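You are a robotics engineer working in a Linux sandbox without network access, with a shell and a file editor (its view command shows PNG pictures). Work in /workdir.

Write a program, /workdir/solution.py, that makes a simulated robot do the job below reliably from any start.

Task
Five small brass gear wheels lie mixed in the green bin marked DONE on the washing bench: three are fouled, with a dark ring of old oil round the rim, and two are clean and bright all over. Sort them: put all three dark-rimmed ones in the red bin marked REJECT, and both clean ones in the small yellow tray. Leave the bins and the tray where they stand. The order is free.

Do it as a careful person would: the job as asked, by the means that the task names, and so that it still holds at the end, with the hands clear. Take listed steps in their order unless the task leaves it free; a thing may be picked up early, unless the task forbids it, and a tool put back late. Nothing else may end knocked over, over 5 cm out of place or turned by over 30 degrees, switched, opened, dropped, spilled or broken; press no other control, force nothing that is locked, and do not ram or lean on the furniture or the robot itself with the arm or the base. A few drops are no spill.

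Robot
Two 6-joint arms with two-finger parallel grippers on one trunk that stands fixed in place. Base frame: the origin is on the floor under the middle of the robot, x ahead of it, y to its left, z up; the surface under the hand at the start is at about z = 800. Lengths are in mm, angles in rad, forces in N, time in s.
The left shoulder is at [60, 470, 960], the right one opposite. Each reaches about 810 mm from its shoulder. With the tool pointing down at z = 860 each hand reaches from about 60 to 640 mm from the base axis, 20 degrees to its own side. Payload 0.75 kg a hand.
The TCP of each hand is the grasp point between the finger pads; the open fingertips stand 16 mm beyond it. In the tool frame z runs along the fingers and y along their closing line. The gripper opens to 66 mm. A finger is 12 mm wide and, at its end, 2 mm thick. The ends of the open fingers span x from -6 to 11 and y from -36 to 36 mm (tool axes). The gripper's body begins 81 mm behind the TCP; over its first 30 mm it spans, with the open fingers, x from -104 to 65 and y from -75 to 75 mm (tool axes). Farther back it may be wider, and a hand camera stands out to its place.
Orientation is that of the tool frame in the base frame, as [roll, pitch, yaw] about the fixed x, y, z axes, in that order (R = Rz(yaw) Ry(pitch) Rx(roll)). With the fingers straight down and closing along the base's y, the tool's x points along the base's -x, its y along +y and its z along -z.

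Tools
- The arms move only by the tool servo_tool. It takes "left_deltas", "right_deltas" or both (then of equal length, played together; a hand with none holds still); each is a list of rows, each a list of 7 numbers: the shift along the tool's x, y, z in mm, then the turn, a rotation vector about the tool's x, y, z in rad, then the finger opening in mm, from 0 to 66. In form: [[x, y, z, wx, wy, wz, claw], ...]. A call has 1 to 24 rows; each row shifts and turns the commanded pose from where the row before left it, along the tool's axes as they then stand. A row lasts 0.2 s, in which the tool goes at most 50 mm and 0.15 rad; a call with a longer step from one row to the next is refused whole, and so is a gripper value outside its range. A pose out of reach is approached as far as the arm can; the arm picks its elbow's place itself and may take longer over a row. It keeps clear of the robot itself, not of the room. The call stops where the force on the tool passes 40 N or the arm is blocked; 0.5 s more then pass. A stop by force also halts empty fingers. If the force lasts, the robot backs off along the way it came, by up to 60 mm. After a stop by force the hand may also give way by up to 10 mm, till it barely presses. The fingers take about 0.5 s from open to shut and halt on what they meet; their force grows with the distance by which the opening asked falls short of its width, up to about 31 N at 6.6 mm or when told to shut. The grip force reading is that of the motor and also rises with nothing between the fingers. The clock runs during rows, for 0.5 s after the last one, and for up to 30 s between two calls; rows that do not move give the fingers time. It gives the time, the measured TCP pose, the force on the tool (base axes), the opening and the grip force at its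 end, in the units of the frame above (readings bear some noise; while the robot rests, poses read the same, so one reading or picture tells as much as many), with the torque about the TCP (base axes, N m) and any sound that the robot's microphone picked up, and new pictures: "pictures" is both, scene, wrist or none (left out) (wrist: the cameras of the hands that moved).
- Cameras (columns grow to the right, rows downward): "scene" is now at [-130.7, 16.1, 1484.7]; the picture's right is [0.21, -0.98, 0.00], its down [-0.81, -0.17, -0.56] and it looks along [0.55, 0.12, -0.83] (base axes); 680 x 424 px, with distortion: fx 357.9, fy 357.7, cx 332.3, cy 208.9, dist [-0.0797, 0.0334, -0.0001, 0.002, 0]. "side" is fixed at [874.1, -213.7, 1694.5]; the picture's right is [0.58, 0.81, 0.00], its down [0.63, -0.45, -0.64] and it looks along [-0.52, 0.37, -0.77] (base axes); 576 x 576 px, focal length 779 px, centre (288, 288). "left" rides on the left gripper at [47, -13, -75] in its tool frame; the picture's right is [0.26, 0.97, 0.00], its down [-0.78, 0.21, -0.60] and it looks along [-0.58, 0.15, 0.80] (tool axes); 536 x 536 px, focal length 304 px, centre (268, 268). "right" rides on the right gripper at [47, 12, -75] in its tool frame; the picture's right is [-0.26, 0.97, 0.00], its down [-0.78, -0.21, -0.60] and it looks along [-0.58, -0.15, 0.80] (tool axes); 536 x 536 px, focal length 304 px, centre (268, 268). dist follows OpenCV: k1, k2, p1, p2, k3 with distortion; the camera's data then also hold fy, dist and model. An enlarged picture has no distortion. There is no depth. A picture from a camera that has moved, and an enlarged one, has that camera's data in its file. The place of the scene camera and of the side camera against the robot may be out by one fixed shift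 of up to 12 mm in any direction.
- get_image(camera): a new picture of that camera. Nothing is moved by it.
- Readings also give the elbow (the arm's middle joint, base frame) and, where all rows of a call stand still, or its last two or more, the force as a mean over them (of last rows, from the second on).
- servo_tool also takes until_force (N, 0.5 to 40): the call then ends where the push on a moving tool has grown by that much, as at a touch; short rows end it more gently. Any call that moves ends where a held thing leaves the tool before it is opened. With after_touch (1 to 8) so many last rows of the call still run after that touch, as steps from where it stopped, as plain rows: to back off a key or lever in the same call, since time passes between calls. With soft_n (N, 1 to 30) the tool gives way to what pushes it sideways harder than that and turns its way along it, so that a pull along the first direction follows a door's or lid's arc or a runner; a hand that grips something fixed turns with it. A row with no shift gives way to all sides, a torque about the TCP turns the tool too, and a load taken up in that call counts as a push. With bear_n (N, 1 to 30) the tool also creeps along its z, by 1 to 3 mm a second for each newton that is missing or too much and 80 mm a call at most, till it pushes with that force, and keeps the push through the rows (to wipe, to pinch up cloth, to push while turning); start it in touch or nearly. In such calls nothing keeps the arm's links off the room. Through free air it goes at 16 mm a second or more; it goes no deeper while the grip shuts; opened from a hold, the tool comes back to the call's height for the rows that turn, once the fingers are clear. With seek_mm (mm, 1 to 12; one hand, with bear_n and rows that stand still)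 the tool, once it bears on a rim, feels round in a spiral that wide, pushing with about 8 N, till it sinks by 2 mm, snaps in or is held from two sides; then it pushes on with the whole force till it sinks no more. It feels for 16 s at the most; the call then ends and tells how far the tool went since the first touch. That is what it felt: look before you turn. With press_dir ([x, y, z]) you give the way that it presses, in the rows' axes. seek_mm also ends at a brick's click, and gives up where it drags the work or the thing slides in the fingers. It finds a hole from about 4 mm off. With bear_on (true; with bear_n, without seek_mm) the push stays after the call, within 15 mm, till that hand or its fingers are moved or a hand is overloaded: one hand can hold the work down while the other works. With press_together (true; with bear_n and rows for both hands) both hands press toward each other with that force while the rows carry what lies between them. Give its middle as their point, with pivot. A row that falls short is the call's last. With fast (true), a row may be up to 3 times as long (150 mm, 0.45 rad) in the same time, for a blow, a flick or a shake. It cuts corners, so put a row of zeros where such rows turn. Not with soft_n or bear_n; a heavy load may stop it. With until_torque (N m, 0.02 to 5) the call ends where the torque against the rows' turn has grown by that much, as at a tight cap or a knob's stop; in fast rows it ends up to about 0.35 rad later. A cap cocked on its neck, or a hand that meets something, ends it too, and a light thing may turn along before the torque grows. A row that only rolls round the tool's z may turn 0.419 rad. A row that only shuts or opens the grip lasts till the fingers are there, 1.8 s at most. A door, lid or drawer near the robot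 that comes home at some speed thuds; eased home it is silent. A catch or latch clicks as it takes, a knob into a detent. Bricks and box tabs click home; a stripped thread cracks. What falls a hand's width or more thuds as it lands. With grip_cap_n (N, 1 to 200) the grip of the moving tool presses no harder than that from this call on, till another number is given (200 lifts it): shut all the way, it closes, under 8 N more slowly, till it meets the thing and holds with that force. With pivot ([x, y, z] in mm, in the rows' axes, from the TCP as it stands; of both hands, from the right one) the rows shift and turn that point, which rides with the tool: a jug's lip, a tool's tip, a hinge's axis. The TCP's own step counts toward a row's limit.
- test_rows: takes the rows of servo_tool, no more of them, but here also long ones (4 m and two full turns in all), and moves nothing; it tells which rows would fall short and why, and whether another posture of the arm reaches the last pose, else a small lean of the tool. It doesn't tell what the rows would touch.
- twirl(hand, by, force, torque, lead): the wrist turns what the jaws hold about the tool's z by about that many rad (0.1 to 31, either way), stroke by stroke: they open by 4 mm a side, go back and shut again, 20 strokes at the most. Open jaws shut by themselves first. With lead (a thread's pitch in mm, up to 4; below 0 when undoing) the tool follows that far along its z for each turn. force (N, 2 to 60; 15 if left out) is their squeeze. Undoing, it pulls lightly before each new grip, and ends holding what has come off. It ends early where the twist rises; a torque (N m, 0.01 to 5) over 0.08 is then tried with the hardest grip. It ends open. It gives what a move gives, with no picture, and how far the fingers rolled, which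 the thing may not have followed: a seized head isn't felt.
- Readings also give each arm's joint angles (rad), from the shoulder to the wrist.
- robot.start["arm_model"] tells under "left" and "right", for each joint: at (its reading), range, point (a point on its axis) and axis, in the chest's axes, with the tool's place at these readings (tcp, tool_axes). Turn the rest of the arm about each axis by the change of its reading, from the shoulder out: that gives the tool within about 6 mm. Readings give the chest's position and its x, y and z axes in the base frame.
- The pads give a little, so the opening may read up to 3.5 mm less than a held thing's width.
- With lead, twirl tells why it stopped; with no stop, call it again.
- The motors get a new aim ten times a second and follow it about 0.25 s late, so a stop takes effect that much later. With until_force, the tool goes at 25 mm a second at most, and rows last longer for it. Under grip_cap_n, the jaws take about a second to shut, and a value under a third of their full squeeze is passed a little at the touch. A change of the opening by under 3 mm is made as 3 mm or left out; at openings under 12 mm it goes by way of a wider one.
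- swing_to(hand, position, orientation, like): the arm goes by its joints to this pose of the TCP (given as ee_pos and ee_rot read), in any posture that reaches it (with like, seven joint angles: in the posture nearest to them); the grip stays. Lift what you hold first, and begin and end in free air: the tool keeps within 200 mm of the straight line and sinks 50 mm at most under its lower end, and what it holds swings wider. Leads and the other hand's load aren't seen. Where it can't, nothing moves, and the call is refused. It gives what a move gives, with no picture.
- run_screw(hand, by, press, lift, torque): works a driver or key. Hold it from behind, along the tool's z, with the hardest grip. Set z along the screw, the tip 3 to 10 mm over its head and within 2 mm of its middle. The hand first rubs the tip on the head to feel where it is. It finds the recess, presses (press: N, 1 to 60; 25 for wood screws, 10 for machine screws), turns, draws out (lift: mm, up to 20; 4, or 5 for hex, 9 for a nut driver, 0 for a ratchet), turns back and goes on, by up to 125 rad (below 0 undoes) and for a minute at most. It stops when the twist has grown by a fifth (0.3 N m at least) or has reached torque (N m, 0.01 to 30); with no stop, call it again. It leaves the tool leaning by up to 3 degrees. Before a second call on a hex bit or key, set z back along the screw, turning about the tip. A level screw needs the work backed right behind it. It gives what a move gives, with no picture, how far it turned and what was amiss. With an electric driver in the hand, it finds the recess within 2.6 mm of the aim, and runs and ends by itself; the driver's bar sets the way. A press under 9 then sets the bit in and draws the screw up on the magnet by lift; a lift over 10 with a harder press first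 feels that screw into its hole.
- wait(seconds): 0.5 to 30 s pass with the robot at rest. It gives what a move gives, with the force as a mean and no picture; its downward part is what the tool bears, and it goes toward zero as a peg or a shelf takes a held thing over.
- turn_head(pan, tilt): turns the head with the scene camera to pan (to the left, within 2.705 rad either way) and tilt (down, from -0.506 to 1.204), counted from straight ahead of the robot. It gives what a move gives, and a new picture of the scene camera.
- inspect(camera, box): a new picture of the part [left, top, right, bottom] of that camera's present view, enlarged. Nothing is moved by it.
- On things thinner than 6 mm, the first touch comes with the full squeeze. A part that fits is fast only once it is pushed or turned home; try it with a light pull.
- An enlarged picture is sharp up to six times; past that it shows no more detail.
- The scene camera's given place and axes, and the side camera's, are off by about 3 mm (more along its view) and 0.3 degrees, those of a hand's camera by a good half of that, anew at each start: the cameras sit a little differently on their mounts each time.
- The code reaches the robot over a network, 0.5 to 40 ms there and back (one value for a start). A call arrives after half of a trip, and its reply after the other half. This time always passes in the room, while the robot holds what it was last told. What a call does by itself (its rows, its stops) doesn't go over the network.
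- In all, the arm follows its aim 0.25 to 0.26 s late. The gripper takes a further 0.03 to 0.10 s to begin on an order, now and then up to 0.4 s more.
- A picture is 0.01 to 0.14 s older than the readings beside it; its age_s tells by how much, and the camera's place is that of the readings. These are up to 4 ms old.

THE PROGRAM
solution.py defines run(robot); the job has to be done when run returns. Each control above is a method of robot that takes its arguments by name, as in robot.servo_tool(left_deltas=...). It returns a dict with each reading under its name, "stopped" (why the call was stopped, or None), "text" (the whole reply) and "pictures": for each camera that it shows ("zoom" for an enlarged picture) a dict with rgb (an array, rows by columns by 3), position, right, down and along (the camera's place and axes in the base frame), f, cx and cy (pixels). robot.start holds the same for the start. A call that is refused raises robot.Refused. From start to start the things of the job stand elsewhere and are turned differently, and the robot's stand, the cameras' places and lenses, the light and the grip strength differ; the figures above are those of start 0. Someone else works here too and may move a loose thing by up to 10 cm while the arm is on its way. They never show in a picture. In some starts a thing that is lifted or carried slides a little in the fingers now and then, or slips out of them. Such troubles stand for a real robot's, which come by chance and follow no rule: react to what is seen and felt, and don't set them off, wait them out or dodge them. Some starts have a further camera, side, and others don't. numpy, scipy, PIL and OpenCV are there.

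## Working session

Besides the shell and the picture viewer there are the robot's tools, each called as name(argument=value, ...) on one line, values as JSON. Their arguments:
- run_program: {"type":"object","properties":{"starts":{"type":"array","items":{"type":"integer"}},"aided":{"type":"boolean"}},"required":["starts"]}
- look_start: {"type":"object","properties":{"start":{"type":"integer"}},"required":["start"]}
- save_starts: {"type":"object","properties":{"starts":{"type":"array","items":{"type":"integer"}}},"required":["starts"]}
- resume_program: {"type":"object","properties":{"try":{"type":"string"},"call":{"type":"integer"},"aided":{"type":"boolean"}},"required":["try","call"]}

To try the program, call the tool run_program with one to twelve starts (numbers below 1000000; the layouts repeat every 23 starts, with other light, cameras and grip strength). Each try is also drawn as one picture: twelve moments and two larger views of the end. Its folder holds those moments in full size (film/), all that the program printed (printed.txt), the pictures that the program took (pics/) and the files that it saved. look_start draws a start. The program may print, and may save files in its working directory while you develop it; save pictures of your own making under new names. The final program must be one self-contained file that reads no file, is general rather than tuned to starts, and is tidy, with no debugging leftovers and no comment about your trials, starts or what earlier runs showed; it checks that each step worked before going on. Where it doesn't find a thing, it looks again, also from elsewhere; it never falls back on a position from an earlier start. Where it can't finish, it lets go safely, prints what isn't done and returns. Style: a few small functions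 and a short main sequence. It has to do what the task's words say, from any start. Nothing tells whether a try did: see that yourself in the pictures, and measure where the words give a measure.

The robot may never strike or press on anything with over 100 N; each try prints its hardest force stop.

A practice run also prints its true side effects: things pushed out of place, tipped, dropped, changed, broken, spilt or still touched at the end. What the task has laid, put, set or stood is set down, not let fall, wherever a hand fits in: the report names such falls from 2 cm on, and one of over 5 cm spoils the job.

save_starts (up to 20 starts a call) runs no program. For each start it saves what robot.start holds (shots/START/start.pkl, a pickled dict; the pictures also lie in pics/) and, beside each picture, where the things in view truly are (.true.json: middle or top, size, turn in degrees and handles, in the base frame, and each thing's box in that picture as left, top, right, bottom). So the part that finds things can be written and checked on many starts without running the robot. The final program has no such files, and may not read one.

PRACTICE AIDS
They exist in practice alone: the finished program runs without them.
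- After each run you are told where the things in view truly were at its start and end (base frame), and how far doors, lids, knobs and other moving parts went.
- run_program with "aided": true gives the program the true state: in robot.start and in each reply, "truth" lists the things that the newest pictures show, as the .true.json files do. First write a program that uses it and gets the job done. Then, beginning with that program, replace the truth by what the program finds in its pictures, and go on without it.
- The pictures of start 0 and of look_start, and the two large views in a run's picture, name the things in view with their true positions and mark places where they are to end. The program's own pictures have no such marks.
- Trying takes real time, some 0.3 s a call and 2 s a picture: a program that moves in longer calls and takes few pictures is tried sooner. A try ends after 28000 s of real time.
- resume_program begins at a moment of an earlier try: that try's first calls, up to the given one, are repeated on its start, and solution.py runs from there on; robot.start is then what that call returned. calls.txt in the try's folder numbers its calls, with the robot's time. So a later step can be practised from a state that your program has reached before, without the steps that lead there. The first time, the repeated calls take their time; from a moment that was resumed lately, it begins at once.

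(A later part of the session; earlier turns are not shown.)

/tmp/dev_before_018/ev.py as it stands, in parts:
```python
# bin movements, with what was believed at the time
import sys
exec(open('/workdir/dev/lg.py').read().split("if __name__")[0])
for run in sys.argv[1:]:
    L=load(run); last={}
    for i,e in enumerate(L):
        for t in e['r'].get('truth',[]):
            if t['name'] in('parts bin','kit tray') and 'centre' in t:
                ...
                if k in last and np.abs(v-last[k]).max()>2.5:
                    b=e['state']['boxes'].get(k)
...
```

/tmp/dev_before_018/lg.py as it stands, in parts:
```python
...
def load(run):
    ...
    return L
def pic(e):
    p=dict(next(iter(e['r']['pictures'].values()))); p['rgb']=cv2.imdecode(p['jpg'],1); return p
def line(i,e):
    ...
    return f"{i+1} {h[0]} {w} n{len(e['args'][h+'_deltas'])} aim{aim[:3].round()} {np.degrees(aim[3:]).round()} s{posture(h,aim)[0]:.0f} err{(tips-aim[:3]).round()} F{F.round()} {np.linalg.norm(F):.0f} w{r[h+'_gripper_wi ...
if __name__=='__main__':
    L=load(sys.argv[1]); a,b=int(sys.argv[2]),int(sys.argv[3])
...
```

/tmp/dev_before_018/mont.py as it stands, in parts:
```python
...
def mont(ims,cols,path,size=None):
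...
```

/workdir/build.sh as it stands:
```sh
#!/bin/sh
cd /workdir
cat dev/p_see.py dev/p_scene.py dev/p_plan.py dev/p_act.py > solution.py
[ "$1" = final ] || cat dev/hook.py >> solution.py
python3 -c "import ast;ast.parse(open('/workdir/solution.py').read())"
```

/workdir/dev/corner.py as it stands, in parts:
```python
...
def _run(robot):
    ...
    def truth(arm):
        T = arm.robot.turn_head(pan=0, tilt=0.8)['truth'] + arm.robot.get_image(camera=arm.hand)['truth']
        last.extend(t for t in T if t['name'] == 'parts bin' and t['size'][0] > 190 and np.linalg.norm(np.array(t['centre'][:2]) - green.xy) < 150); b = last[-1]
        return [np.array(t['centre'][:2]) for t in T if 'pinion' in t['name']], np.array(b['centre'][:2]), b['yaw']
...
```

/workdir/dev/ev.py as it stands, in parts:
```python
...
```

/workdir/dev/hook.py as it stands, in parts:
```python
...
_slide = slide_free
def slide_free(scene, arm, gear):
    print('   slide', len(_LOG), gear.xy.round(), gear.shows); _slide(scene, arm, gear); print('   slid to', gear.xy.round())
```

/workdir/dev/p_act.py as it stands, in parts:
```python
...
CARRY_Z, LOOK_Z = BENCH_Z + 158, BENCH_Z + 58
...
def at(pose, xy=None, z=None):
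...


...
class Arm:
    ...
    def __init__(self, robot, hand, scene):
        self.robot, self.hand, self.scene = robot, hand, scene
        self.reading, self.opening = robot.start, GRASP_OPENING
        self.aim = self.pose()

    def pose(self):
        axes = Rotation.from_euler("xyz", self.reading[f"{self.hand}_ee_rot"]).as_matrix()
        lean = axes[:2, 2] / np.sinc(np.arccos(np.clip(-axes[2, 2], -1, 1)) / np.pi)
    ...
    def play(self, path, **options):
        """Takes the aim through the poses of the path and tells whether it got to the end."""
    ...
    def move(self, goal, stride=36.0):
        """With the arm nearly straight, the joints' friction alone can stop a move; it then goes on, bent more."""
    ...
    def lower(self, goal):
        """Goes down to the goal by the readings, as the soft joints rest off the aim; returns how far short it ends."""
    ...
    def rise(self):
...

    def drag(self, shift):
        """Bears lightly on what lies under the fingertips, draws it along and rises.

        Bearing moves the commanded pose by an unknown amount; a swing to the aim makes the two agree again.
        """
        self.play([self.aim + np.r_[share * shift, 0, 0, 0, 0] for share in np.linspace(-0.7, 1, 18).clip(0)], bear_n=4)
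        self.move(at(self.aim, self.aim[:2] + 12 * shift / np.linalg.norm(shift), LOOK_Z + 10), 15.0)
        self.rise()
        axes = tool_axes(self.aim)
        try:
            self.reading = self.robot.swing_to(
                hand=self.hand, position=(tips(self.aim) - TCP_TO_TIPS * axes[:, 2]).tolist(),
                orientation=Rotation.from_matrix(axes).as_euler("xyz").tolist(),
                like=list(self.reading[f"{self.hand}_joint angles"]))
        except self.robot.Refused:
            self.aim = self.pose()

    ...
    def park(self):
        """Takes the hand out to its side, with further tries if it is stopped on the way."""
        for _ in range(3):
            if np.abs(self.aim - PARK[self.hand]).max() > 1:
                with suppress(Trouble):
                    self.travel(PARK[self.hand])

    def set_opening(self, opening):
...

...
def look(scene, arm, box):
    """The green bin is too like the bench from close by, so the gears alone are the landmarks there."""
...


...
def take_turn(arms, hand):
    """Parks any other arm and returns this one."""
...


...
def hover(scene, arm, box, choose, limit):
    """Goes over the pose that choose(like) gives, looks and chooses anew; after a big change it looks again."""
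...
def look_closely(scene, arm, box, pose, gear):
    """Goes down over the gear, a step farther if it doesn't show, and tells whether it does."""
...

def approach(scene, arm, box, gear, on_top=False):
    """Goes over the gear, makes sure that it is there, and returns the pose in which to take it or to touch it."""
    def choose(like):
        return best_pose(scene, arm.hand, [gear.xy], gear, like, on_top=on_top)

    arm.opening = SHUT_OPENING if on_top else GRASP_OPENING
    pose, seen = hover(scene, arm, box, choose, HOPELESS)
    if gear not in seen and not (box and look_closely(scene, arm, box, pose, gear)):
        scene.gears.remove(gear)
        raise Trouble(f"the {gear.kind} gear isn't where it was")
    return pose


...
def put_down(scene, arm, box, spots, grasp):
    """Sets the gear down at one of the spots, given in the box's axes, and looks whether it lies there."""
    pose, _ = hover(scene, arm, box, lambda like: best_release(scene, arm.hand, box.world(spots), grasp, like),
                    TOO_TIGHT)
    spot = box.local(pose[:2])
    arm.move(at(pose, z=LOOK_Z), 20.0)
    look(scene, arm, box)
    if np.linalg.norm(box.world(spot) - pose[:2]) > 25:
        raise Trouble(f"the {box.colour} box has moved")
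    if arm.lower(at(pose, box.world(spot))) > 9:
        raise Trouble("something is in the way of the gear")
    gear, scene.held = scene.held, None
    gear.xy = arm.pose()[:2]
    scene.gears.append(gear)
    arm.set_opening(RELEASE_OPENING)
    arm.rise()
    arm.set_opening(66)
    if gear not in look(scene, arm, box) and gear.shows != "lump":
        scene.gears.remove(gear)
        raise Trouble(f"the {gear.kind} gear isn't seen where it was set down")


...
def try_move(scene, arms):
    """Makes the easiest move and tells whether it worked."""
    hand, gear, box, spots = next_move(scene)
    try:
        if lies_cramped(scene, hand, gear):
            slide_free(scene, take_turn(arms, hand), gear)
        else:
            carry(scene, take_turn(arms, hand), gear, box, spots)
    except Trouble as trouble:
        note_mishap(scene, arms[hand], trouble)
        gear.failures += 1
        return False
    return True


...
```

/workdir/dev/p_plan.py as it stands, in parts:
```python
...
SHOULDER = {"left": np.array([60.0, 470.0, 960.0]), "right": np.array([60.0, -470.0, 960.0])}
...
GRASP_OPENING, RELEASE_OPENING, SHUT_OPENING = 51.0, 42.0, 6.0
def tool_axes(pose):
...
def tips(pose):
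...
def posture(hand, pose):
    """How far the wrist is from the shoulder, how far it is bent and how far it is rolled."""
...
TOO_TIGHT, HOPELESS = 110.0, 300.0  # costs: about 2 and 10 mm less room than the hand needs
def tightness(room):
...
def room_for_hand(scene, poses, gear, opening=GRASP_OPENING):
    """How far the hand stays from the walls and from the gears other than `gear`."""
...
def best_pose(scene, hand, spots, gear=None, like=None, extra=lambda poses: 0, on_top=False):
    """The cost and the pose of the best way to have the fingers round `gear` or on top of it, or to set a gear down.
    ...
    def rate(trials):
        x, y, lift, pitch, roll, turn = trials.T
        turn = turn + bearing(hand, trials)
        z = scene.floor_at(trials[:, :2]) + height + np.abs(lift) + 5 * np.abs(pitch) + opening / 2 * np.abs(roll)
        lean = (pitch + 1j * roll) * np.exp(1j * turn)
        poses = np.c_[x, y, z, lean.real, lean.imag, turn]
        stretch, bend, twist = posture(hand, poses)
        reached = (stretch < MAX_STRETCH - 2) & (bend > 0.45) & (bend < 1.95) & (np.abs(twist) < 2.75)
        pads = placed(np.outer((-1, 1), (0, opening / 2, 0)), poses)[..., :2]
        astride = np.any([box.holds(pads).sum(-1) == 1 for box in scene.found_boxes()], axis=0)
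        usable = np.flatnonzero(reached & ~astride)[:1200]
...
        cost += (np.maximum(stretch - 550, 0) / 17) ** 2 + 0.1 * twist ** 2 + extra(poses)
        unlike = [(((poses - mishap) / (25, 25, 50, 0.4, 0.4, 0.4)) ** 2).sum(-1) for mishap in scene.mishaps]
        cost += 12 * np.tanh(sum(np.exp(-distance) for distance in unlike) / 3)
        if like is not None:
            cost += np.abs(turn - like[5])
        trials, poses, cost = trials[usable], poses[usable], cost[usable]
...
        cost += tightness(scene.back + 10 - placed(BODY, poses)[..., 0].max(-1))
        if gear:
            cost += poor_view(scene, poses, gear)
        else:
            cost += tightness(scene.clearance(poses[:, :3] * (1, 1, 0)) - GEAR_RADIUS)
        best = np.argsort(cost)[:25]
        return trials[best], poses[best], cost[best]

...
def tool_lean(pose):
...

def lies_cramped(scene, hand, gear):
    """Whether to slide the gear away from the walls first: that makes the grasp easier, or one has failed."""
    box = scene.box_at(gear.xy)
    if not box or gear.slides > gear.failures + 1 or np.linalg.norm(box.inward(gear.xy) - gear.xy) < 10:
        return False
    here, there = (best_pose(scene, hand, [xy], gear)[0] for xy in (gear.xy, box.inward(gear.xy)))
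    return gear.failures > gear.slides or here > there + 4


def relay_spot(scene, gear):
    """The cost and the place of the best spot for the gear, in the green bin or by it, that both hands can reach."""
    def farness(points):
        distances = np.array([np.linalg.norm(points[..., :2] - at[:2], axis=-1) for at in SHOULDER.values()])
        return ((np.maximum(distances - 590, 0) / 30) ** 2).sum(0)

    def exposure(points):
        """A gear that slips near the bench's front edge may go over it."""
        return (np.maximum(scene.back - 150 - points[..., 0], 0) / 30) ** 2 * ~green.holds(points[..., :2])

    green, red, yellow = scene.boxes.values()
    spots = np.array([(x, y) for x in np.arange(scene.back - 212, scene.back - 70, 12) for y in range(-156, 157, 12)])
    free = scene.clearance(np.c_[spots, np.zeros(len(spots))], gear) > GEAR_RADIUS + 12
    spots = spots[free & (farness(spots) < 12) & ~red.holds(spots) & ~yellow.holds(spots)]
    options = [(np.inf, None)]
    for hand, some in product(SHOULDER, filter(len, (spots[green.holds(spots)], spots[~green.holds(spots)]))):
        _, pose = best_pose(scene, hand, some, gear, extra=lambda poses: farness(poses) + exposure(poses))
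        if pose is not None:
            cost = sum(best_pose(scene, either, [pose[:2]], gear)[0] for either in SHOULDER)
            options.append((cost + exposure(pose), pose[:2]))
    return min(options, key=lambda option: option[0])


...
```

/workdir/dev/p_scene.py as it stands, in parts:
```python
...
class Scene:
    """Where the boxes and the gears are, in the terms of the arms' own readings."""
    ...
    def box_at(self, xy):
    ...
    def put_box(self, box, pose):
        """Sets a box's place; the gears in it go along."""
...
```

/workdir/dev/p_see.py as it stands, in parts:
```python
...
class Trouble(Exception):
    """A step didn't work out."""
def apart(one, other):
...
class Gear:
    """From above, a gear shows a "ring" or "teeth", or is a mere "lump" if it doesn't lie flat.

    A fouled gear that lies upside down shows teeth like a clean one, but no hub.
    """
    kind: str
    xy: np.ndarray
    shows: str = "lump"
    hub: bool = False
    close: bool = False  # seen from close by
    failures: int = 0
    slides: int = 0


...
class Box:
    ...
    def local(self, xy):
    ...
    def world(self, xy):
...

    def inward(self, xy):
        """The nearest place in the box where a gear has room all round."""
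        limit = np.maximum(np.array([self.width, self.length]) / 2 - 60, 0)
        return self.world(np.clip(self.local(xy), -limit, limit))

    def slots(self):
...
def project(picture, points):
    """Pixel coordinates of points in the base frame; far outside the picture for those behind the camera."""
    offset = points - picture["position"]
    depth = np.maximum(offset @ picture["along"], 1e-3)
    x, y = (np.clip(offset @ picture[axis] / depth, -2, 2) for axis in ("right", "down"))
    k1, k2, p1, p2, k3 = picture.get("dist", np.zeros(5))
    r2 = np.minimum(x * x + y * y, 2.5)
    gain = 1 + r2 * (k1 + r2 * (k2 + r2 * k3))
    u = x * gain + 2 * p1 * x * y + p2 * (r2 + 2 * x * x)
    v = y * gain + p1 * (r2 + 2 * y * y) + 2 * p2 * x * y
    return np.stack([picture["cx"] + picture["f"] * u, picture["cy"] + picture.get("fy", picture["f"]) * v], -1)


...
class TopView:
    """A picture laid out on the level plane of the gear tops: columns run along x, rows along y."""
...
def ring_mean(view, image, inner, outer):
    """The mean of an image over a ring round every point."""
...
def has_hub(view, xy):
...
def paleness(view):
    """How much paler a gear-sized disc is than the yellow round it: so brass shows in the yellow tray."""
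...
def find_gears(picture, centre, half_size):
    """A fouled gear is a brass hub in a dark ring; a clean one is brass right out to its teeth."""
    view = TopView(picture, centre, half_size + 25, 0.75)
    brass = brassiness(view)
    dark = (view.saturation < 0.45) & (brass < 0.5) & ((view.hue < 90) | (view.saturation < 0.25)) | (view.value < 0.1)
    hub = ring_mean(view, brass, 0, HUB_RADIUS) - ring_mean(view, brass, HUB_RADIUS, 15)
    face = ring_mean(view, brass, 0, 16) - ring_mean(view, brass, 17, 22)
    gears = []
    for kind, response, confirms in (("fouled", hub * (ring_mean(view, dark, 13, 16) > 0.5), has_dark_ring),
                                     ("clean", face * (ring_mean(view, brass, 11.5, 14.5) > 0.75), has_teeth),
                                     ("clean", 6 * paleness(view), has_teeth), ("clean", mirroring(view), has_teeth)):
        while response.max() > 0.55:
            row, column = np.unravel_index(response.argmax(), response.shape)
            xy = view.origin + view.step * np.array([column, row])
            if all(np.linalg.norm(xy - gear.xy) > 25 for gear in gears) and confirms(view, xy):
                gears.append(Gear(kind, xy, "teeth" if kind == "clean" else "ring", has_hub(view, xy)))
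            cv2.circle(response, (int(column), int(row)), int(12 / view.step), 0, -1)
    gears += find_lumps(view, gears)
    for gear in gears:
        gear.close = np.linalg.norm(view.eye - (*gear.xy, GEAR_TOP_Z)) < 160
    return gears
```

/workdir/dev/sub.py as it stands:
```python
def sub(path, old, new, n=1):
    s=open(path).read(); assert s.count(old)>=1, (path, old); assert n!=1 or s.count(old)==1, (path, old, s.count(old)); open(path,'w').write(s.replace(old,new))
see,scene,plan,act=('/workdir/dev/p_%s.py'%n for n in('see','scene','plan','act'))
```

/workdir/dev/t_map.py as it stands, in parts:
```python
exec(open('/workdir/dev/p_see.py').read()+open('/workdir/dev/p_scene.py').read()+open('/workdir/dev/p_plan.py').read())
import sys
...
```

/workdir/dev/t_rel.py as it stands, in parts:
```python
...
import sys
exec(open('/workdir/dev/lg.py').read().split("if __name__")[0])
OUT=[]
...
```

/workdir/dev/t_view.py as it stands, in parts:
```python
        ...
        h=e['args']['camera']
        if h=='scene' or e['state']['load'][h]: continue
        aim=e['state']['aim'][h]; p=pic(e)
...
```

View /workdir/pics/a.png

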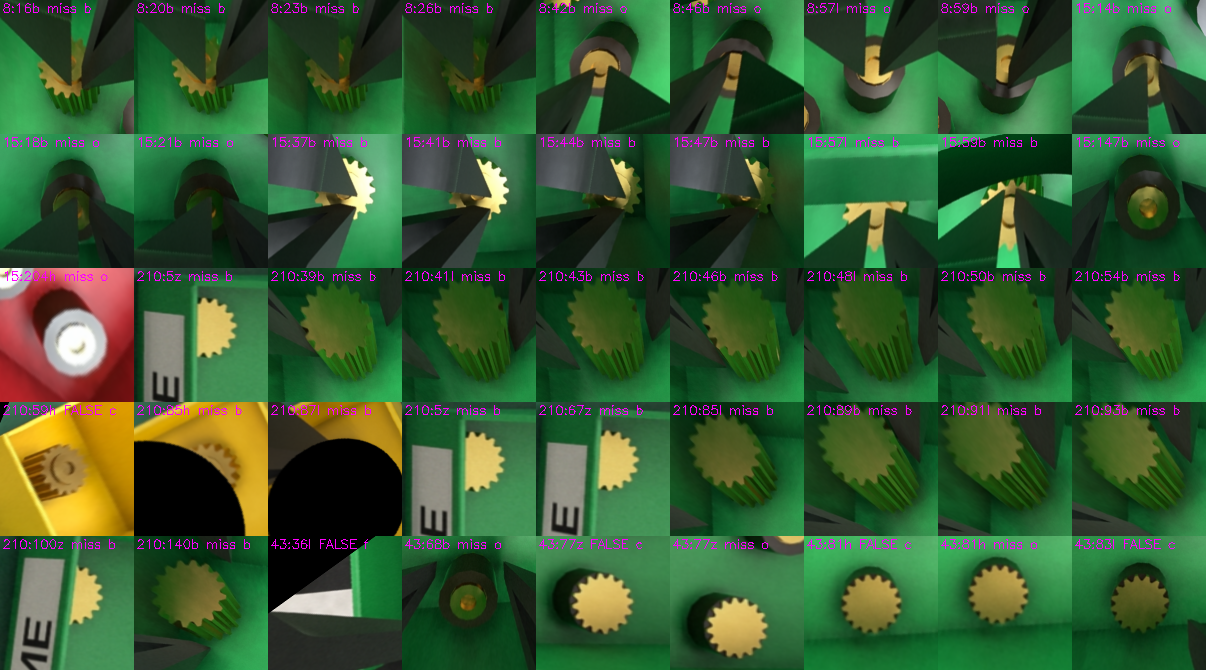

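```bash
cd /workdir; cat > /tmp/t2.py <<'EOF'
import sys
exec(open('/workdir/dev/lg.py').read().split("if __name__")[0])
_m=mirroring; ims=[]; good=0
for run in sys.argv[1:]:
    L=load(run)
    for i,e in enumerate(L):
        if not e['r']['pictures'] or e['name']=='turn_head': continue
        p=pic(e); T=[t for t in e['r'].get('truth',[]) if 'pinion' in t['name'] and 'centre' in t]
        if e['name']=='inspect': c=(p['position']+p['along']*(819-p['position'][2])/p['along'][2])[:2]; half=160
        else:
            h=next(iter(e['r']['pictures']));
            if e['state']['load'][h]: continue
            c=e['state']['aim'][h][:2]; half=110
        if _m(TopView(p,c,half+25,0.75)).max()<0.55: continue
        mirroring=_m; A=[g for g in find_gears(p,c,half) if g.shows!='lump']
        mirroring=lambda v: 0*v.hue; B=[g for g in find_gears(p,c,half) if g.shows!='lump']
        for g in A:
            if all(apart(g,o)>1 for o in B):
                t=min(T,key=lambda t:np.linalg.norm(g.xy-t['centre'][:2])) if T else None
                ok=t and np.linalg.norm(g.xy-t['centre'][:2])<28 and t['name'][0]=='b' and t['centre'][2]<816
                good+=bool(ok)
                if not ok:
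                    im=(TopView(p,g.xy,40,0.6).rgb*255).astype(np.uint8); cv2.putText(im,f'{run[9:]}:{i+1} {t and t["name"][0]} hub{int(g.hub)}',(2,12),0,0.42,(255,0,255),1); ims.append(im)
print('good',good,'other',len(ims))
if ims: mont(ims[:27],9,'/workdir/pics/a.png')
EOF
time python3 /tmp/t2.py 027_start8 027_start15 025_start210 019_start43 019_start46 019_start57 019_start58 019_start59 019_start60 021_start210 018_start109 018_start155
python3 - <<'EOF'
exec(open('/workdir/dev/sub.py').read())
sub(act,'''        self.play([self.aim + np.r_[share * shift, 0, 0, 0, 0] for share in np.linspace(-0.7, 1, 18).clip(0)], bear_n=4)
        self.move(at(self.aim, self.aim[:2] + 12 * shift / np.linalg.norm(shift), LOOK_Z + 10), 15.0)
        self.rise()
''','''        track = [at(self.aim, self.aim[:2] + share * shift) for share in np.linspace(-1, 1, 24).clip(0)]
        self.play(track, bear_n=4, press_dir=(-tool_axes(self.aim)[2]).tolist())
        self.play([self.aim + np.r_[step * (0.04 * shift - 9 * tool_lean(self.aim) / 1), 0, 0, 0, 0] for step in (0,)]) if False else None
        self.move(at(self.aim, self.aim[:2] + 0.2 * shift + 20 * tool_lean(self.aim), LOOK_Z), 15.0)
        self.rise()
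''')
sub(act,'''        self.play([self.aim + np.r_[step * (0.04 * shift - 9 * tool_lean(self.aim) / 1), 0, 0, 0, 0] for step in (0,)]) if False else None
''','')
sub(plan,'''def lies_cramped(''','''def best_touch(scene, hand, gear, like=None):
    """As best_pose, on top of the gear; the hand has to reach to the end of the slide without leaning more."""
    shift = np.r_[1.4 * (scene.box_at(gear.xy) or scene.boxes["green"]).way_in(gear.xy), 30, 0, 0, 0]
    return best_pose(scene, hand, [gear.xy], gear, like, on_top=True,
                     extra=lambda poses: (np.maximum(posture(hand, poses + shift)[0] - 570, 0) / 6) ** 2)


def lies_cramped(''')
EOF
```

```text
Traceback (most recent call last):
  File "/tmp/t2.py", line 12, in <module>
    if e['state']['load'][h]: continue
       ~~~~~~~~~~~~~~~~~~^^^
KeyError: 'scene'

real	4m30.476s
user	3m47.239s
sys	0m3.334s
```

View /workdir/pics/a.png

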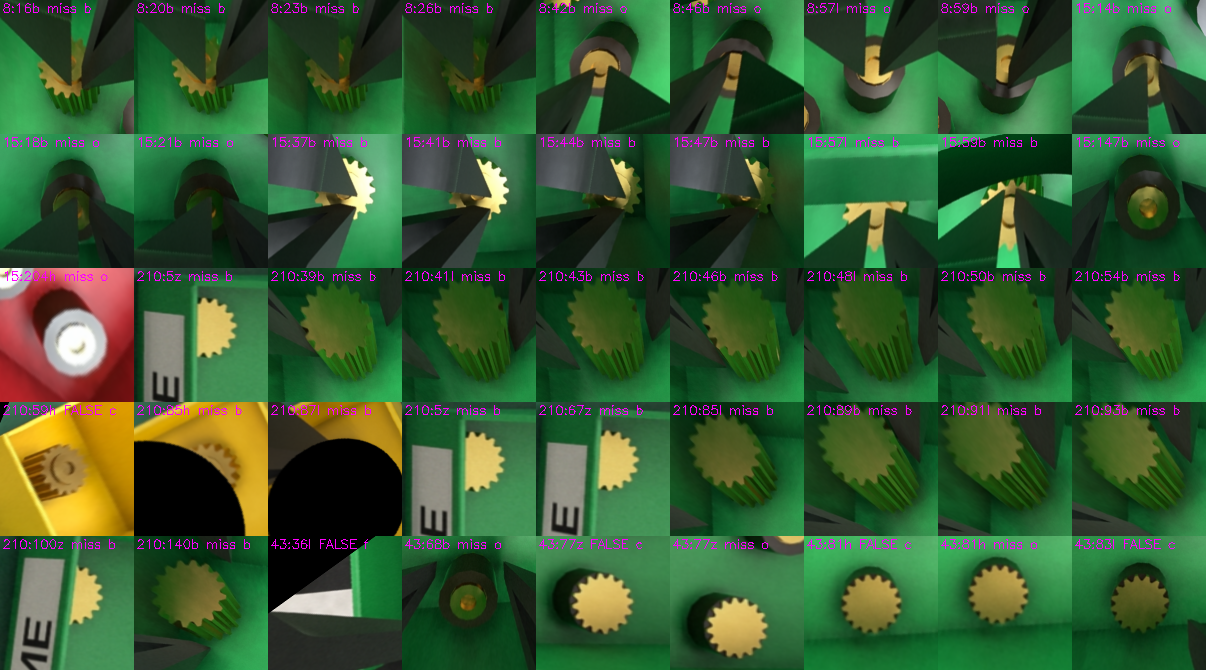

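```bash
cd /workdir; python3 - <<'EOF'
exec(open('/workdir/dev/sub.py').read())
sub(see,'''    def inward(self, xy):
        """The nearest place in the box where a gear has room all round."""
        limit = np.maximum(np.array([self.width, self.length]) / 2 - 60, 0)
        return self.world(np.clip(self.local(xy), -limit, limit))
''','''    def way_in(self, xy):
        """The shift to the nearest place in the box where a gear has room all round."""
        limit = np.maximum(np.array([self.width, self.length]) / 2 - 60, 0)
        return self.world(np.clip(self.local(xy), -limit, limit)) - xy
''')
sub(see,"    slides: int = 0\n","    slides: int = 0  # since the last try to grasp it\n")
s=open(plan).read()
a=s.index('def best_touch('); b=s.index('def relay_spot(')
s=s[:a]+'''def best_touch(scene, hand, box, gear, like=None):
    """As best_pose, on top of the gear; the hand has to reach to the end of the slide without leaning more."""
    onward = np.r_[1.4 * box.way_in(gear.xy), 30, 0, 0, 0]
    return best_pose(scene, hand, [gear.xy], gear, like, on_top=True,
                     extra=lambda poses: (np.maximum(posture(hand, poses + onward)[0] - 570, 0) / 6) ** 2)


def lies_cramped(scene, hand, gear):
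    """Whether to slide the gear away from the walls first: if that eases the grasp, or if a try has just failed."""
    box = scene.box_at(gear.xy)
    if not box or gear.slides > 1 or np.linalg.norm(box.way_in(gear.xy)) < 10:
        return False
    here, there = (best_pose(scene, hand, [xy], gear)[0] for xy in (gear.xy, gear.xy + box.way_in(gear.xy)))
    return here > there + (-10 if gear.failures and not gear.slides else 4)


'''+s[b:]
open(plan,'w').write(s)
sub(act,"self.move(at(self.aim, self.aim[:2] + 0.2 * shift + 20 * tool_lean(self.aim), LOOK_Z), 15.0)","self.move(at(self.aim, self.aim[:2] + 0.25 * shift, LOOK_Z), 15.0)")
s=open(act).read()
a=s.index('def approach('); b=s.index('    for _ in range(3):\n        look_closely')
s=s[:a]+'''def approach(scene, arm, box, gear, choose):
    """Hovers over the gear, makes sure that it is there, and returns the chosen pose."""
    pose, seen = hover(scene, arm, box, choose, HOPELESS)
    if gear not in seen and not (box and look_closely(scene, arm, box, pose, gear)):
        scene.gears.remove(gear)
        raise Trouble(f"the {gear.kind} gear isn't where it was")
    return pose


def slide_free(scene, arm, box, gear):
    """Slides the gear away from the walls with the shut fingertips on its top, and looks where it has got to."""
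    gear.slides += 1
    arm.opening = SHUT_OPENING
    pose = approach(scene, arm, box, gear, lambda like: best_touch(scene, arm.hand, box, gear, like))
    shift = box.way_in(gear.xy)
    look_closely(scene, arm, box, pose, gear)
    if np.linalg.norm(gear.xy - pose[:2]) > 30:
        raise Trouble(f"the {gear.kind} gear has moved")
    if arm.lower(at(pose, gear.xy, pose[2] + 3)) > (20 if gear.shows == "lump" else 11):
        raise Trouble(f"something is in the way of the {arm.hand} hand")
    arm.drag(1.15 * shift)
    gear.xy, gear.close = gear.xy + shift, False
    arm.set_opening(GRASP_OPENING)
    if gear not in look(scene, arm, box):
        raise Trouble(f"the {gear.kind} gear isn't seen where it was slid to")


def pick_up(scene, arm, gear):
    """Takes the gear and returns the pose in which it was taken."""
    box, gear.slides = scene.box_at(gear.xy), 0
    arm.opening = GRASP_OPENING
    pose = approach(scene, arm, box, gear, lambda like: best_pose(scene, arm.hand, [gear.xy], gear, like))
'''+s[b:]
open(act,'w').write(s)
sub(act,"    gear.xy = arm.pose()[:2]\n","    gear.xy, gear.failures = arm.pose()[:2], 0\n")
sub(act,'''            slide_free(scene, take_turn(arms, hand), gear)
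''','''            box = scene.box_at(gear.xy)
            hand = min(arms, key=lambda either: best_touch(scene, either, box, gear)[0] + 2 * (either != hand))
            slide_free(scene, take_turn(arms, hand), box, gear)
''')
h='/workdir/dev/hook.py'
sub(h,"def slide_free(scene, arm, gear):","def slide_free(scene, arm, box, gear):")
sub(h,"print('   slide', len(_LOG), gear.xy.round(), gear.shows); _slide(scene, arm, gear)","print('   slide', arm.hand, len(_LOG), gear.shows); _slide(scene, arm, box, gear)")
sub('/tmp/t2.py',"if e['state']['load'][h]: continue","if h=='scene' or e['state']['load'][h]: continue")
EOF
./build.sh; awk 'length>120' dev/p_*.py; (python3 /tmp/t2.py 027_start8 027_start15 025_start210 019_start43 019_start46 019_start57 019_start58 019_start59 019_start60 021_start210 018_start109 018_start155 > /tmp/t2.out 2>&1 &) ; grep SETUP runs/027_start3/printed.txt; head -8 runs/027_start3/printed.txt
```

```text
   SETUP DONE 61 (array([504., 141.]), -90.0)
   SET fouled gaps [27. 18.] [ 77. 104.]
   SET clean gaps [4. 0.] [-76. 108.]
   SETUP DONE 61 (array([504., 141.]), -90.0)
103 left fouled [499. 140.] -> red 
127 left fouled [450. 180.] -> red 
   STOP call 135 stopped in row 8 (left hand): the held thing left the tool; the commanded pose is now the measured one
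Trouble: the gear slipped out of the left hand.
141 left fouled [451. 176.] -> red 
```

resume_program(try="027_start3", call=64, aided=true)

```text
start 3: the program ran to its end; ended at 562 s after 297 calls; force stops 0; side effects: none; picture: runs/028_start3/film.png
truly, at the start (base frame, mm): oily pinion middle [505.0, 141.0, 812.0], turned 90.0 degrees; inspection reject bin top [506.0, 451.0, 804.0], turned 75.0 degrees; oily pinion middle [455.0, 171.0, 812.0], turned 90.0 degrees; oily pinion middle [555.0, 111.0, 812.0], turned 90.0 degrees; brass pinion middle [455.0, 111.0, 812.0], turned 90.0 degrees; first kit tray top [446.0, -131.0, 803.0], turned 155.0 degrees; brass pinion middle [555.0, 171.0, 812.0], turned 90.0 degrees; kit tray middle [446.0, -131.0, 820.0], turned 154.0 degrees; parts bin middle [505.0, 141.0, 845.0], turned -90.0 degrees; parts bin middle [506.0, 451.0, 835.0], turned 75.0 degrees
truly, at the end (base frame, mm): oily pinion middle [499.0, 456.0, 812.0], turned 137.0 degrees; inspection reject bin top [505.0, 450.0, 804.0], turned 74.0 degrees; oily pinion middle [449.0, 452.0, 812.0], turned -19.0 degrees; oily pinion middle [554.0, 440.0, 812.0], turned 0.0 degrees; brass pinion middle [440.0, -144.0, 811.0], turned -135.0 degrees; first kit tray top [446.0, -131.0, 803.0], turned 155.0 degrees; brass pinion middle [464.0, -104.0, 811.0], turned -154.0 degrees; parts bin middle [505.0, 450.0, 835.0], turned 74.0 degrees; sponge middle [480.0, -880.0, 816.0]
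truly, parts that move: wash button slides from 0 (shut) to 4 (open) mm: -0 at the start, -0 to -0 on the way, -0 at the end; wash time dial turns from 0 (shut) to 60 (open) degrees: 0 at the start, 0 to 0 on the way, 0 at the end; washing bench first drawer slides from 0 (shut) to 331 (open) mm: 0 at the start, 0 to 0 on the way, 0 at the end; ultrasonic cleaner power switch turns from 0 (shut) to 90 (open) degrees: 0 at the start, 0 to 0 on the way, 0 at the end; cleaner lid turns from 0 (shut) to 100 (open) degrees: -0 at the start, -0 to -0 on the way, -0 at the end; drying cabinet door turns from 0 (shut) to 110 (open) degrees: 0 at the start, 0 to 0 on the way, 0 at the end; drying heat dial turns from 0 (shut) to 120 (open) degrees: 0 at the start, 0 to 0 on the way, 0 at the end; drying cabinet power switch turns from 0 (shut) to 90 (open) degrees: 0 at the start, 0 to 0 on the way, 0 at the end
41 left fouled [498. 141.] -> red 
64 left fouled [449. 179.] -> red 
   STOP call 82 stopped in row 8 (left hand): the held thing left the tool; the commanded pose is now the measured one
Trouble: the gear slipped out of the left hand.
88 left fouled [434. 183.] -> red 
109 left clean [450. 115.] -> green [418. -12.]
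132 right clean [421. -12.] -> yellow 
165 left fouled [584.  93.] -> red 
   slide left 166 ring
   slid to [531. 130.]
180 left fouled [531. 130.] -> red 
205 left clean [600. 213.] -> green [396. -36.]
   slide left 205 teeth
   slid to [533. 144.]
220 left clean [533. 144.] -> green [396. -36.]
244 right clean [398. -33.] -> yellow 
   STOP call 256 stopped in row 6 (right hand): the held thing left the tool; the commanded pose is now the measured one
Trouble: the gear slipped out of the right hand.
262 right clean [370. -51.] -> yellow 
Done: 3 of 3 fouled gears are in the red box.
Done: 2 of 2 clean gears are in the yellow box.
```

```bash
cd /workdir; cat /tmp/t2.out; R=$(ls runs | tail -1); echo $R; python3 dev/lg.py $R 1 400 | grep "slide_free" | grep -v "inspect\|turn_head\|stopped in\|get_image\|swing\|set_opening\|rise\|closely" | cut -c1-150; python3 dev/ev.py $R | cut -c1-160
```

```text
good 18 other 15
028_start3
171 l slide_free/slide_free/lower n1 aim[593. 108. 854.] [ 33. -13. -76.] s512 err[-18.   5.   4.] F[-1. -1.  3.] 3 w6.2
172 l slide_free/slide_free/lower n3 aim[589. 111. 826.] [ 33. -13. -76.] s524 err[-3.  1.  3.] F[-15.  10.   4.] 18 w6.2
173 l slide_free/slide_free/lower n1 aim[593. 108. 830.] [ 33. -13. -76.] s526 err[-3.  2.  4.] F[-16.  11.   2.] 19 w6.2
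174 l slide_free/slide_free/lower n1 aim[590. 108. 828.] [ 33. -13. -76.] s525 err[0. 2. 5.] F[-7.  6.  4.] 10 w6.2
175 l slide_free/slide_free/drag n24 aim[563. 118. 828.] [ 33. -13. -76.] s497 err[10. -0. -2.] F[ 16. -11.   9.] 21 w4.7
176 l slide_free/slide_free/drag n3 aim[556. 121. 858.] [ 33. -13. -76.] s474 err[-19.  11. -31.] F[ 13. -10.  -5.] 17 w6.2
211 l slide_free/slide_free/lower n3 aim[611. 229. 854.] [  31.   25. -180.] s548 err[-22. -13.  -9.] F[-17.  14.   2.] 22 w5.9
212 l slide_free/slide_free/lower n3 aim[614. 229. 827.] [  31.   25. -180.] s553 err[-6. -2. -6.] F[-19.  10.   7.] 22 w5.5
213 l slide_free/slide_free/lower n1 aim[610. 228. 839.] [  31.   25. -180.] s549 err[ -8.  -2. -18.] F[ 18. -11.  -2.] 21 w5.5
214 l slide_free/slide_free/lower n1 aim[612. 228. 851.] [  31.   25. -180.] s549 err[-20.  -8. -30.] F[ 17. -11.  -7.] 22 w5.9
215 l slide_free/slide_free/drag n24 aim[581. 185. 851.] [  31.   25. -180.] s554 err[-12.  -6. -31.] F[-9. 12.  8.] 17 w5.1
216 l slide_free/slide_free/drag n1 aim[574. 174. 858.] [  31.   25. -180.] s556 err[-15.  -3. -37.] F[-12.  20.   6.] 24 w5.5
start3 green [-14. -31.   0.  -2.   0.] believed off [-12.   5.] -1 | 217 l slide_free/drag/rise n7 aim[574. 174. 958.] [  33.   24. -180.] s565 err[-91. -64. -
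```

```bash
cd /workdir; python3 - <<'EOF'
exec(open('/workdir/dev/lg.py').read().split("if __name__")[0])
L=load('028_start3')
for i in list(range(173,179))+list(range(208,222)):
    T=L[i]['r'].get('truth',[])
    print(i+1,L[i]['name'][:6],L[i]['r'].get('left_ee_pos'),L[i]['r'].get('left_contact_force'),[(t['name'][:5],t['centre']) for t in T if 'centre' in t and t['name'][:5] in('brass','oily ','parts') and 50<t['centre'][1]<250])
EOF
```

```text
174 servo_ [584.7, 111.9, 841.5] [-7.3, 6.0, 3.7] [('oily ', [593.0, 91.0, 812.0]), ('brass', [612.0, 216.0, 812.0]), ('parts', [504.0, 142.0, 845.0])]
175 servo_ [567.1, 120.4, 834.6] [15.9, -10.7, 9.4] [('oily ', [574.0, 99.0, 812.0]), ('brass', [612.0, 216.0, 812.0]), ('parts', [504.0, 142.0, 845.0])]
176 servo_ [531.9, 133.8, 835.3] [13.4, -9.7, -4.9] [('oily ', [539.0, 113.0, 812.0]), ('brass', [612.0, 216.0, 812.0]), ('parts', [504.0, 142.0, 845.0])]
177 servo_ [467.1, 159.2, 936.5] [11.3, -9.4, -3.8] [('oily ', [538.0, 113.0, 812.0]), ('brass', [612.0, 216.0, 812.0]), ('parts', [504.0, 142.0, 845.0])]
178 swing_ [462.5, 160.7, 940.7] [0.4, 0.2, -8.9] [('oily ', [538.0, 113.0, 812.0]), ('brass', [612.0, 216.0, 812.0]), ('parts', [504.0, 142.0, 845.0])]
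179 servo_ [462.5, 160.6, 940.9] [-1.1, 1.3, -0.2] [('oily ', [538.0, 113.0, 812.0]), ('brass', [612.0, 216.0, 812.0]), ('parts', [504.0, 142.0, 845.0])]
209 servo_ [562.7, 204.2, 855.1] [3.0, -2.4, 5.0] [('brass', [612.0, 216.0, 812.0]), ('parts', [504.0, 142.0, 845.0])]
210 get_im None None [('brass', [612.0, 216.0, 812.0]), ('parts', [504.0, 142.0, 845.0])]
211 servo_ [584.1, 211.5, 852.7] [-17.3, 14.2, 1.6] [('brass', [612.0, 216.0, 812.0]), ('parts', [504.0, 142.0, 845.0])]
212 servo_ [602.8, 223.1, 828.6] [-18.8, 9.9, 6.6] [('brass', [612.0, 217.0, 812.0]), ('parts', [504.0, 142.0, 845.0])]
213 servo_ [597.3, 222.4, 828.5] [17.6, -11.1, -2.0] [('brass', [607.0, 216.0, 812.0]), ('parts', [504.0, 142.0, 845.0])]
214 servo_ [586.8, 215.5, 828.6] [17.0, -11.4, -6.7] [('brass', [601.0, 213.0, 812.0]), ('parts', [504.0, 142.0, 845.0])]
215 servo_ [564.0, 175.6, 828.2] [-8.8, 12.3, 7.6] [('brass', [578.0, 172.0, 812.0]), ('parts', [504.0, 142.0, 845.0])]
216 servo_ [553.3, 167.4, 828.7] [-11.6, 19.9, 5.9] [('brass', [567.0, 164.0, 812.0]), ('parts', [503.0, 141.0, 845.0])]
217 servo_ [477.3, 106.0, 905.3] [11.1, -14.9, -4.0] [('brass', [547.0, 135.0, 812.0]), ('parts', [490.0, 110.0, 845.0])]
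218 swing_ [477.0, 106.8, 935.0] [0.7, 0.3, -6.6] [('brass', [547.0, 135.0, 812.0]), ('parts', [490.0, 110.0, 845.0])]
219 servo_ [476.7, 106.1, 936.1] [2.4, -4.0, -5.5] [('brass', [547.0, 135.0, 812.0]), ('parts', [490.0, 110.0, 845.0])]
220 get_im None None [('brass', [547.0, 135.0, 812.0]), ('parts', [490.0, 110.0, 845.0])]
221 servo_ [513.0, 157.8, 941.3] [3.9, -2.7, -4.9] [('brass', [547.0, 135.0, 812.0]), ('parts', [490.0, 110.0, 845.0])]
222 get_im None None [('brass', [547.0, 135.0, 812.0]), ('parts', [490.0, 110.0, 845.0])]
```

View /workdir/pics/a.png

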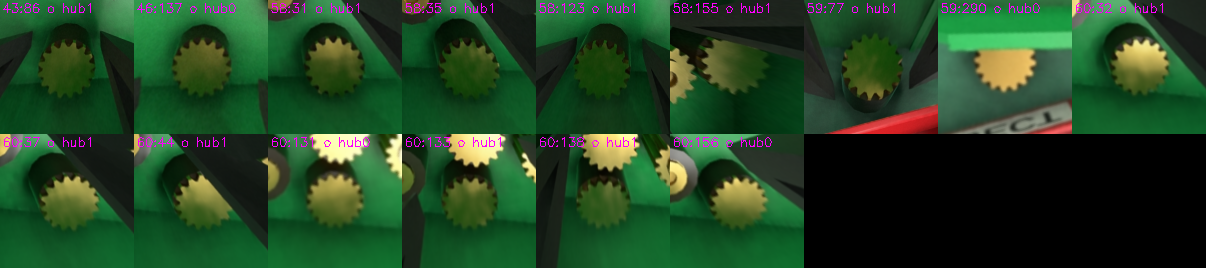

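```bash
cd /workdir; python3 - <<'EOF'
exec(open('/workdir/dev/sub.py').read())
sub(see,'''    for kind, response, confirms in (("fouled", hub * (ring_mean(view, dark, 13, 16) > 0.5), has_dark_ring),
                                     ("clean", face * (ring_mean(view, brass, 11.5, 14.5) > 0.75), has_teeth),
                                     ("clean", 6 * paleness(view), has_teeth), ("clean", mirroring(view), has_teeth)):
''','''    for kind, response, bright in (("fouled", hub * (ring_mean(view, dark, 13, 16) > 0.5), True),
                                   ("clean", face * (ring_mean(view, brass, 11.5, 14.5) > 0.75), True),
                                   ("clean", 6 * paleness(view), True), ("clean", mirroring(view), False)):
        shows, confirms = ("teeth", has_teeth) if kind == "clean" else ("ring", has_dark_ring)
''')
sub(see,'''Gear(kind, xy, "teeth" if kind == "clean" else "ring", has_hub(view, xy))''','''Gear(kind, xy, shows, bright and has_hub(view, xy))''')
sub(plan,'''        usable = np.flatnonzero(reached & ~astride)[:1200]
        cost = (pitch / np.where(pitch > 0, 0.35, 0.2)) ** 2 + (roll / easy_roll) ** 2 + (4 * lift / most_lift) ** 2
        cost += (np.maximum(stretch - 550, 0) / 17) ** 2 + 0.1 * twist ** 2 + extra(poses)
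''','''        usable = np.flatnonzero(reached & ~astride)[:1200]
        cost = (pitch / np.where(pitch > 0, 0.35, 0.2)) ** 2 + (roll / easy_roll) ** 2 + (4 * lift / most_lift) ** 2
        cost += (np.maximum(stretch - 550, 0) / 17) ** 2 + 0.1 * twist ** 2
''')
sub(plan,"        cost += tightness(room_for_hand(scene, poses, gear, opening))","        cost += tightness(room_for_hand(scene, poses, gear, opening)) + extra(poses)")
sub(plan,'''    """As best_pose, on top of the gear; the hand has to reach to the end of the slide without leaning more."""
    onward = np.r_[1.4 * box.way_in(gear.xy), 30, 0, 0, 0]
    return best_pose(scene, hand, [gear.xy], gear, like, on_top=True,
                     extra=lambda poses: (np.maximum(posture(hand, poses + onward)[0] - 570, 0) / 6) ** 2)
''','''    """As best_pose, on top of the gear; the hand needs reach and room at the end of the slide as well."""
    def at_the_end(poses):
        ends = poses + np.r_[1.4 * box.way_in(gear.xy), 0, 0, 0, 0]
        overreach = np.maximum(posture(hand, ends)[0] - 565, 0)
        return (overreach / 6) ** 2 + tightness(room_for_hand(scene, ends, gear, SHUT_OPENING))

    return best_pose(scene, hand, [gear.xy], gear, like, at_the_end, on_top=True)
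''')
sub(act,'''        self.move(at(self.aim, self.aim[:2] + 0.25 * shift, LOOK_Z), 15.0)
''','''        self.aim = self.pose()
        lifted = at(self.aim, z=LOOK_Z)
        self.move(at(lifted, lifted[:2] + (tips(self.aim) - tips(lifted))[:2]), 15.0)
''')
sub(act,"draws it along and rises.","draws it along and lifts off straight up.")
sub(act,"at(pose, gear.xy, pose[2] + 3)) > (20 if gear.shows == \"lump\" else 11)","at(pose, gear.xy)) > (23 if gear.shows == \"lump\" else 13)")
EOF
./build.sh; awk 'length>120' dev/p_*.py; cat > /tmp/t3.py <<'EOF'
exec(open('/workdir/dev/p_see.py').read()+open('/workdir/dev/p_scene.py').read()+open('/workdir/dev/p_plan.py').read())
np.set_printoptions(precision=0,suppress=True,linewidth=200)
for c in ((505,141),(455,-151),(505,20)):
  sc=Scene(); g=sc.boxes['green']; sc.put_box(g,np.array([*c,-np.pi/2]))
  for x in (-108,108):
    for y in (-78,78):
        gear=Gear('clean',g.xy+(x,y)); sc.gears=[gear]
        k,p,h=min(((*best_touch(sc,h,g,gear),h) for h in SHOULDER),key=lambda o:o[0])
        print(c,x,y,h,round(k),p is not None and (np.degrees(p[3:]),room_for_hand(sc,p,gear,6).round(),room_for_hand(sc,p+np.r_[1.4*g.way_in(gear.xy),0,0,0,0],gear,6).round()))
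EOF
python3 /tmp/t3.py
```

```text
(505, 141) -108 -78 left 6 (array([-23., -19., -87.]), np.float64(11.0), np.float64(17.0))
(505, 141) -108 78 left 10 (array([-10.,  18.,  94.]), np.float64(7.0), np.float64(23.0))
(505, 141) 108 -78 left 29 (array([  35.,  -17., -181.]), np.float64(4.0), np.float64(10.0))
(505, 141) 108 78 left 28 (array([  35.,   17., -179.]), np.float64(4.0), np.float64(10.0))
(455, -151) -108 -78 right 6 (array([-23., -19., -87.]), np.float64(11.0), np.float64(17.0))
(455, -151) -108 78 right 6 (array([-22.,  20.,  88.]), np.float64(11.0), np.float64(17.0))
(455, -151) 108 -78 right 29 (array([ 35., -17., 179.]), np.float64(4.0), np.float64(10.0))
(455, -151) 108 78 right 28 (array([ 35.,  16., 182.]), np.float64(4.0), np.float64(11.0))
(505, 20) -108 -78 left 15 (array([ -1., -20., -98.]), np.float64(4.0), np.float64(16.0))
(505, 20) -108 78 right 24 (array([ 6., 24., 99.]), np.float64(2.0), np.float64(11.0))
(505, 20) 108 -78 right 177 (array([ 32.,  24., -98.]), np.float64(-4.0), np.float64(6.0))
(505, 20) 108 78 left 166 (array([36.,  4., 59.]), np.float64(-4.0), np.float64(14.0))
```

```bash
cd /workdir; ./build.sh; cat dev/corner.py >> solution.py
```

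```text
(no output)
```

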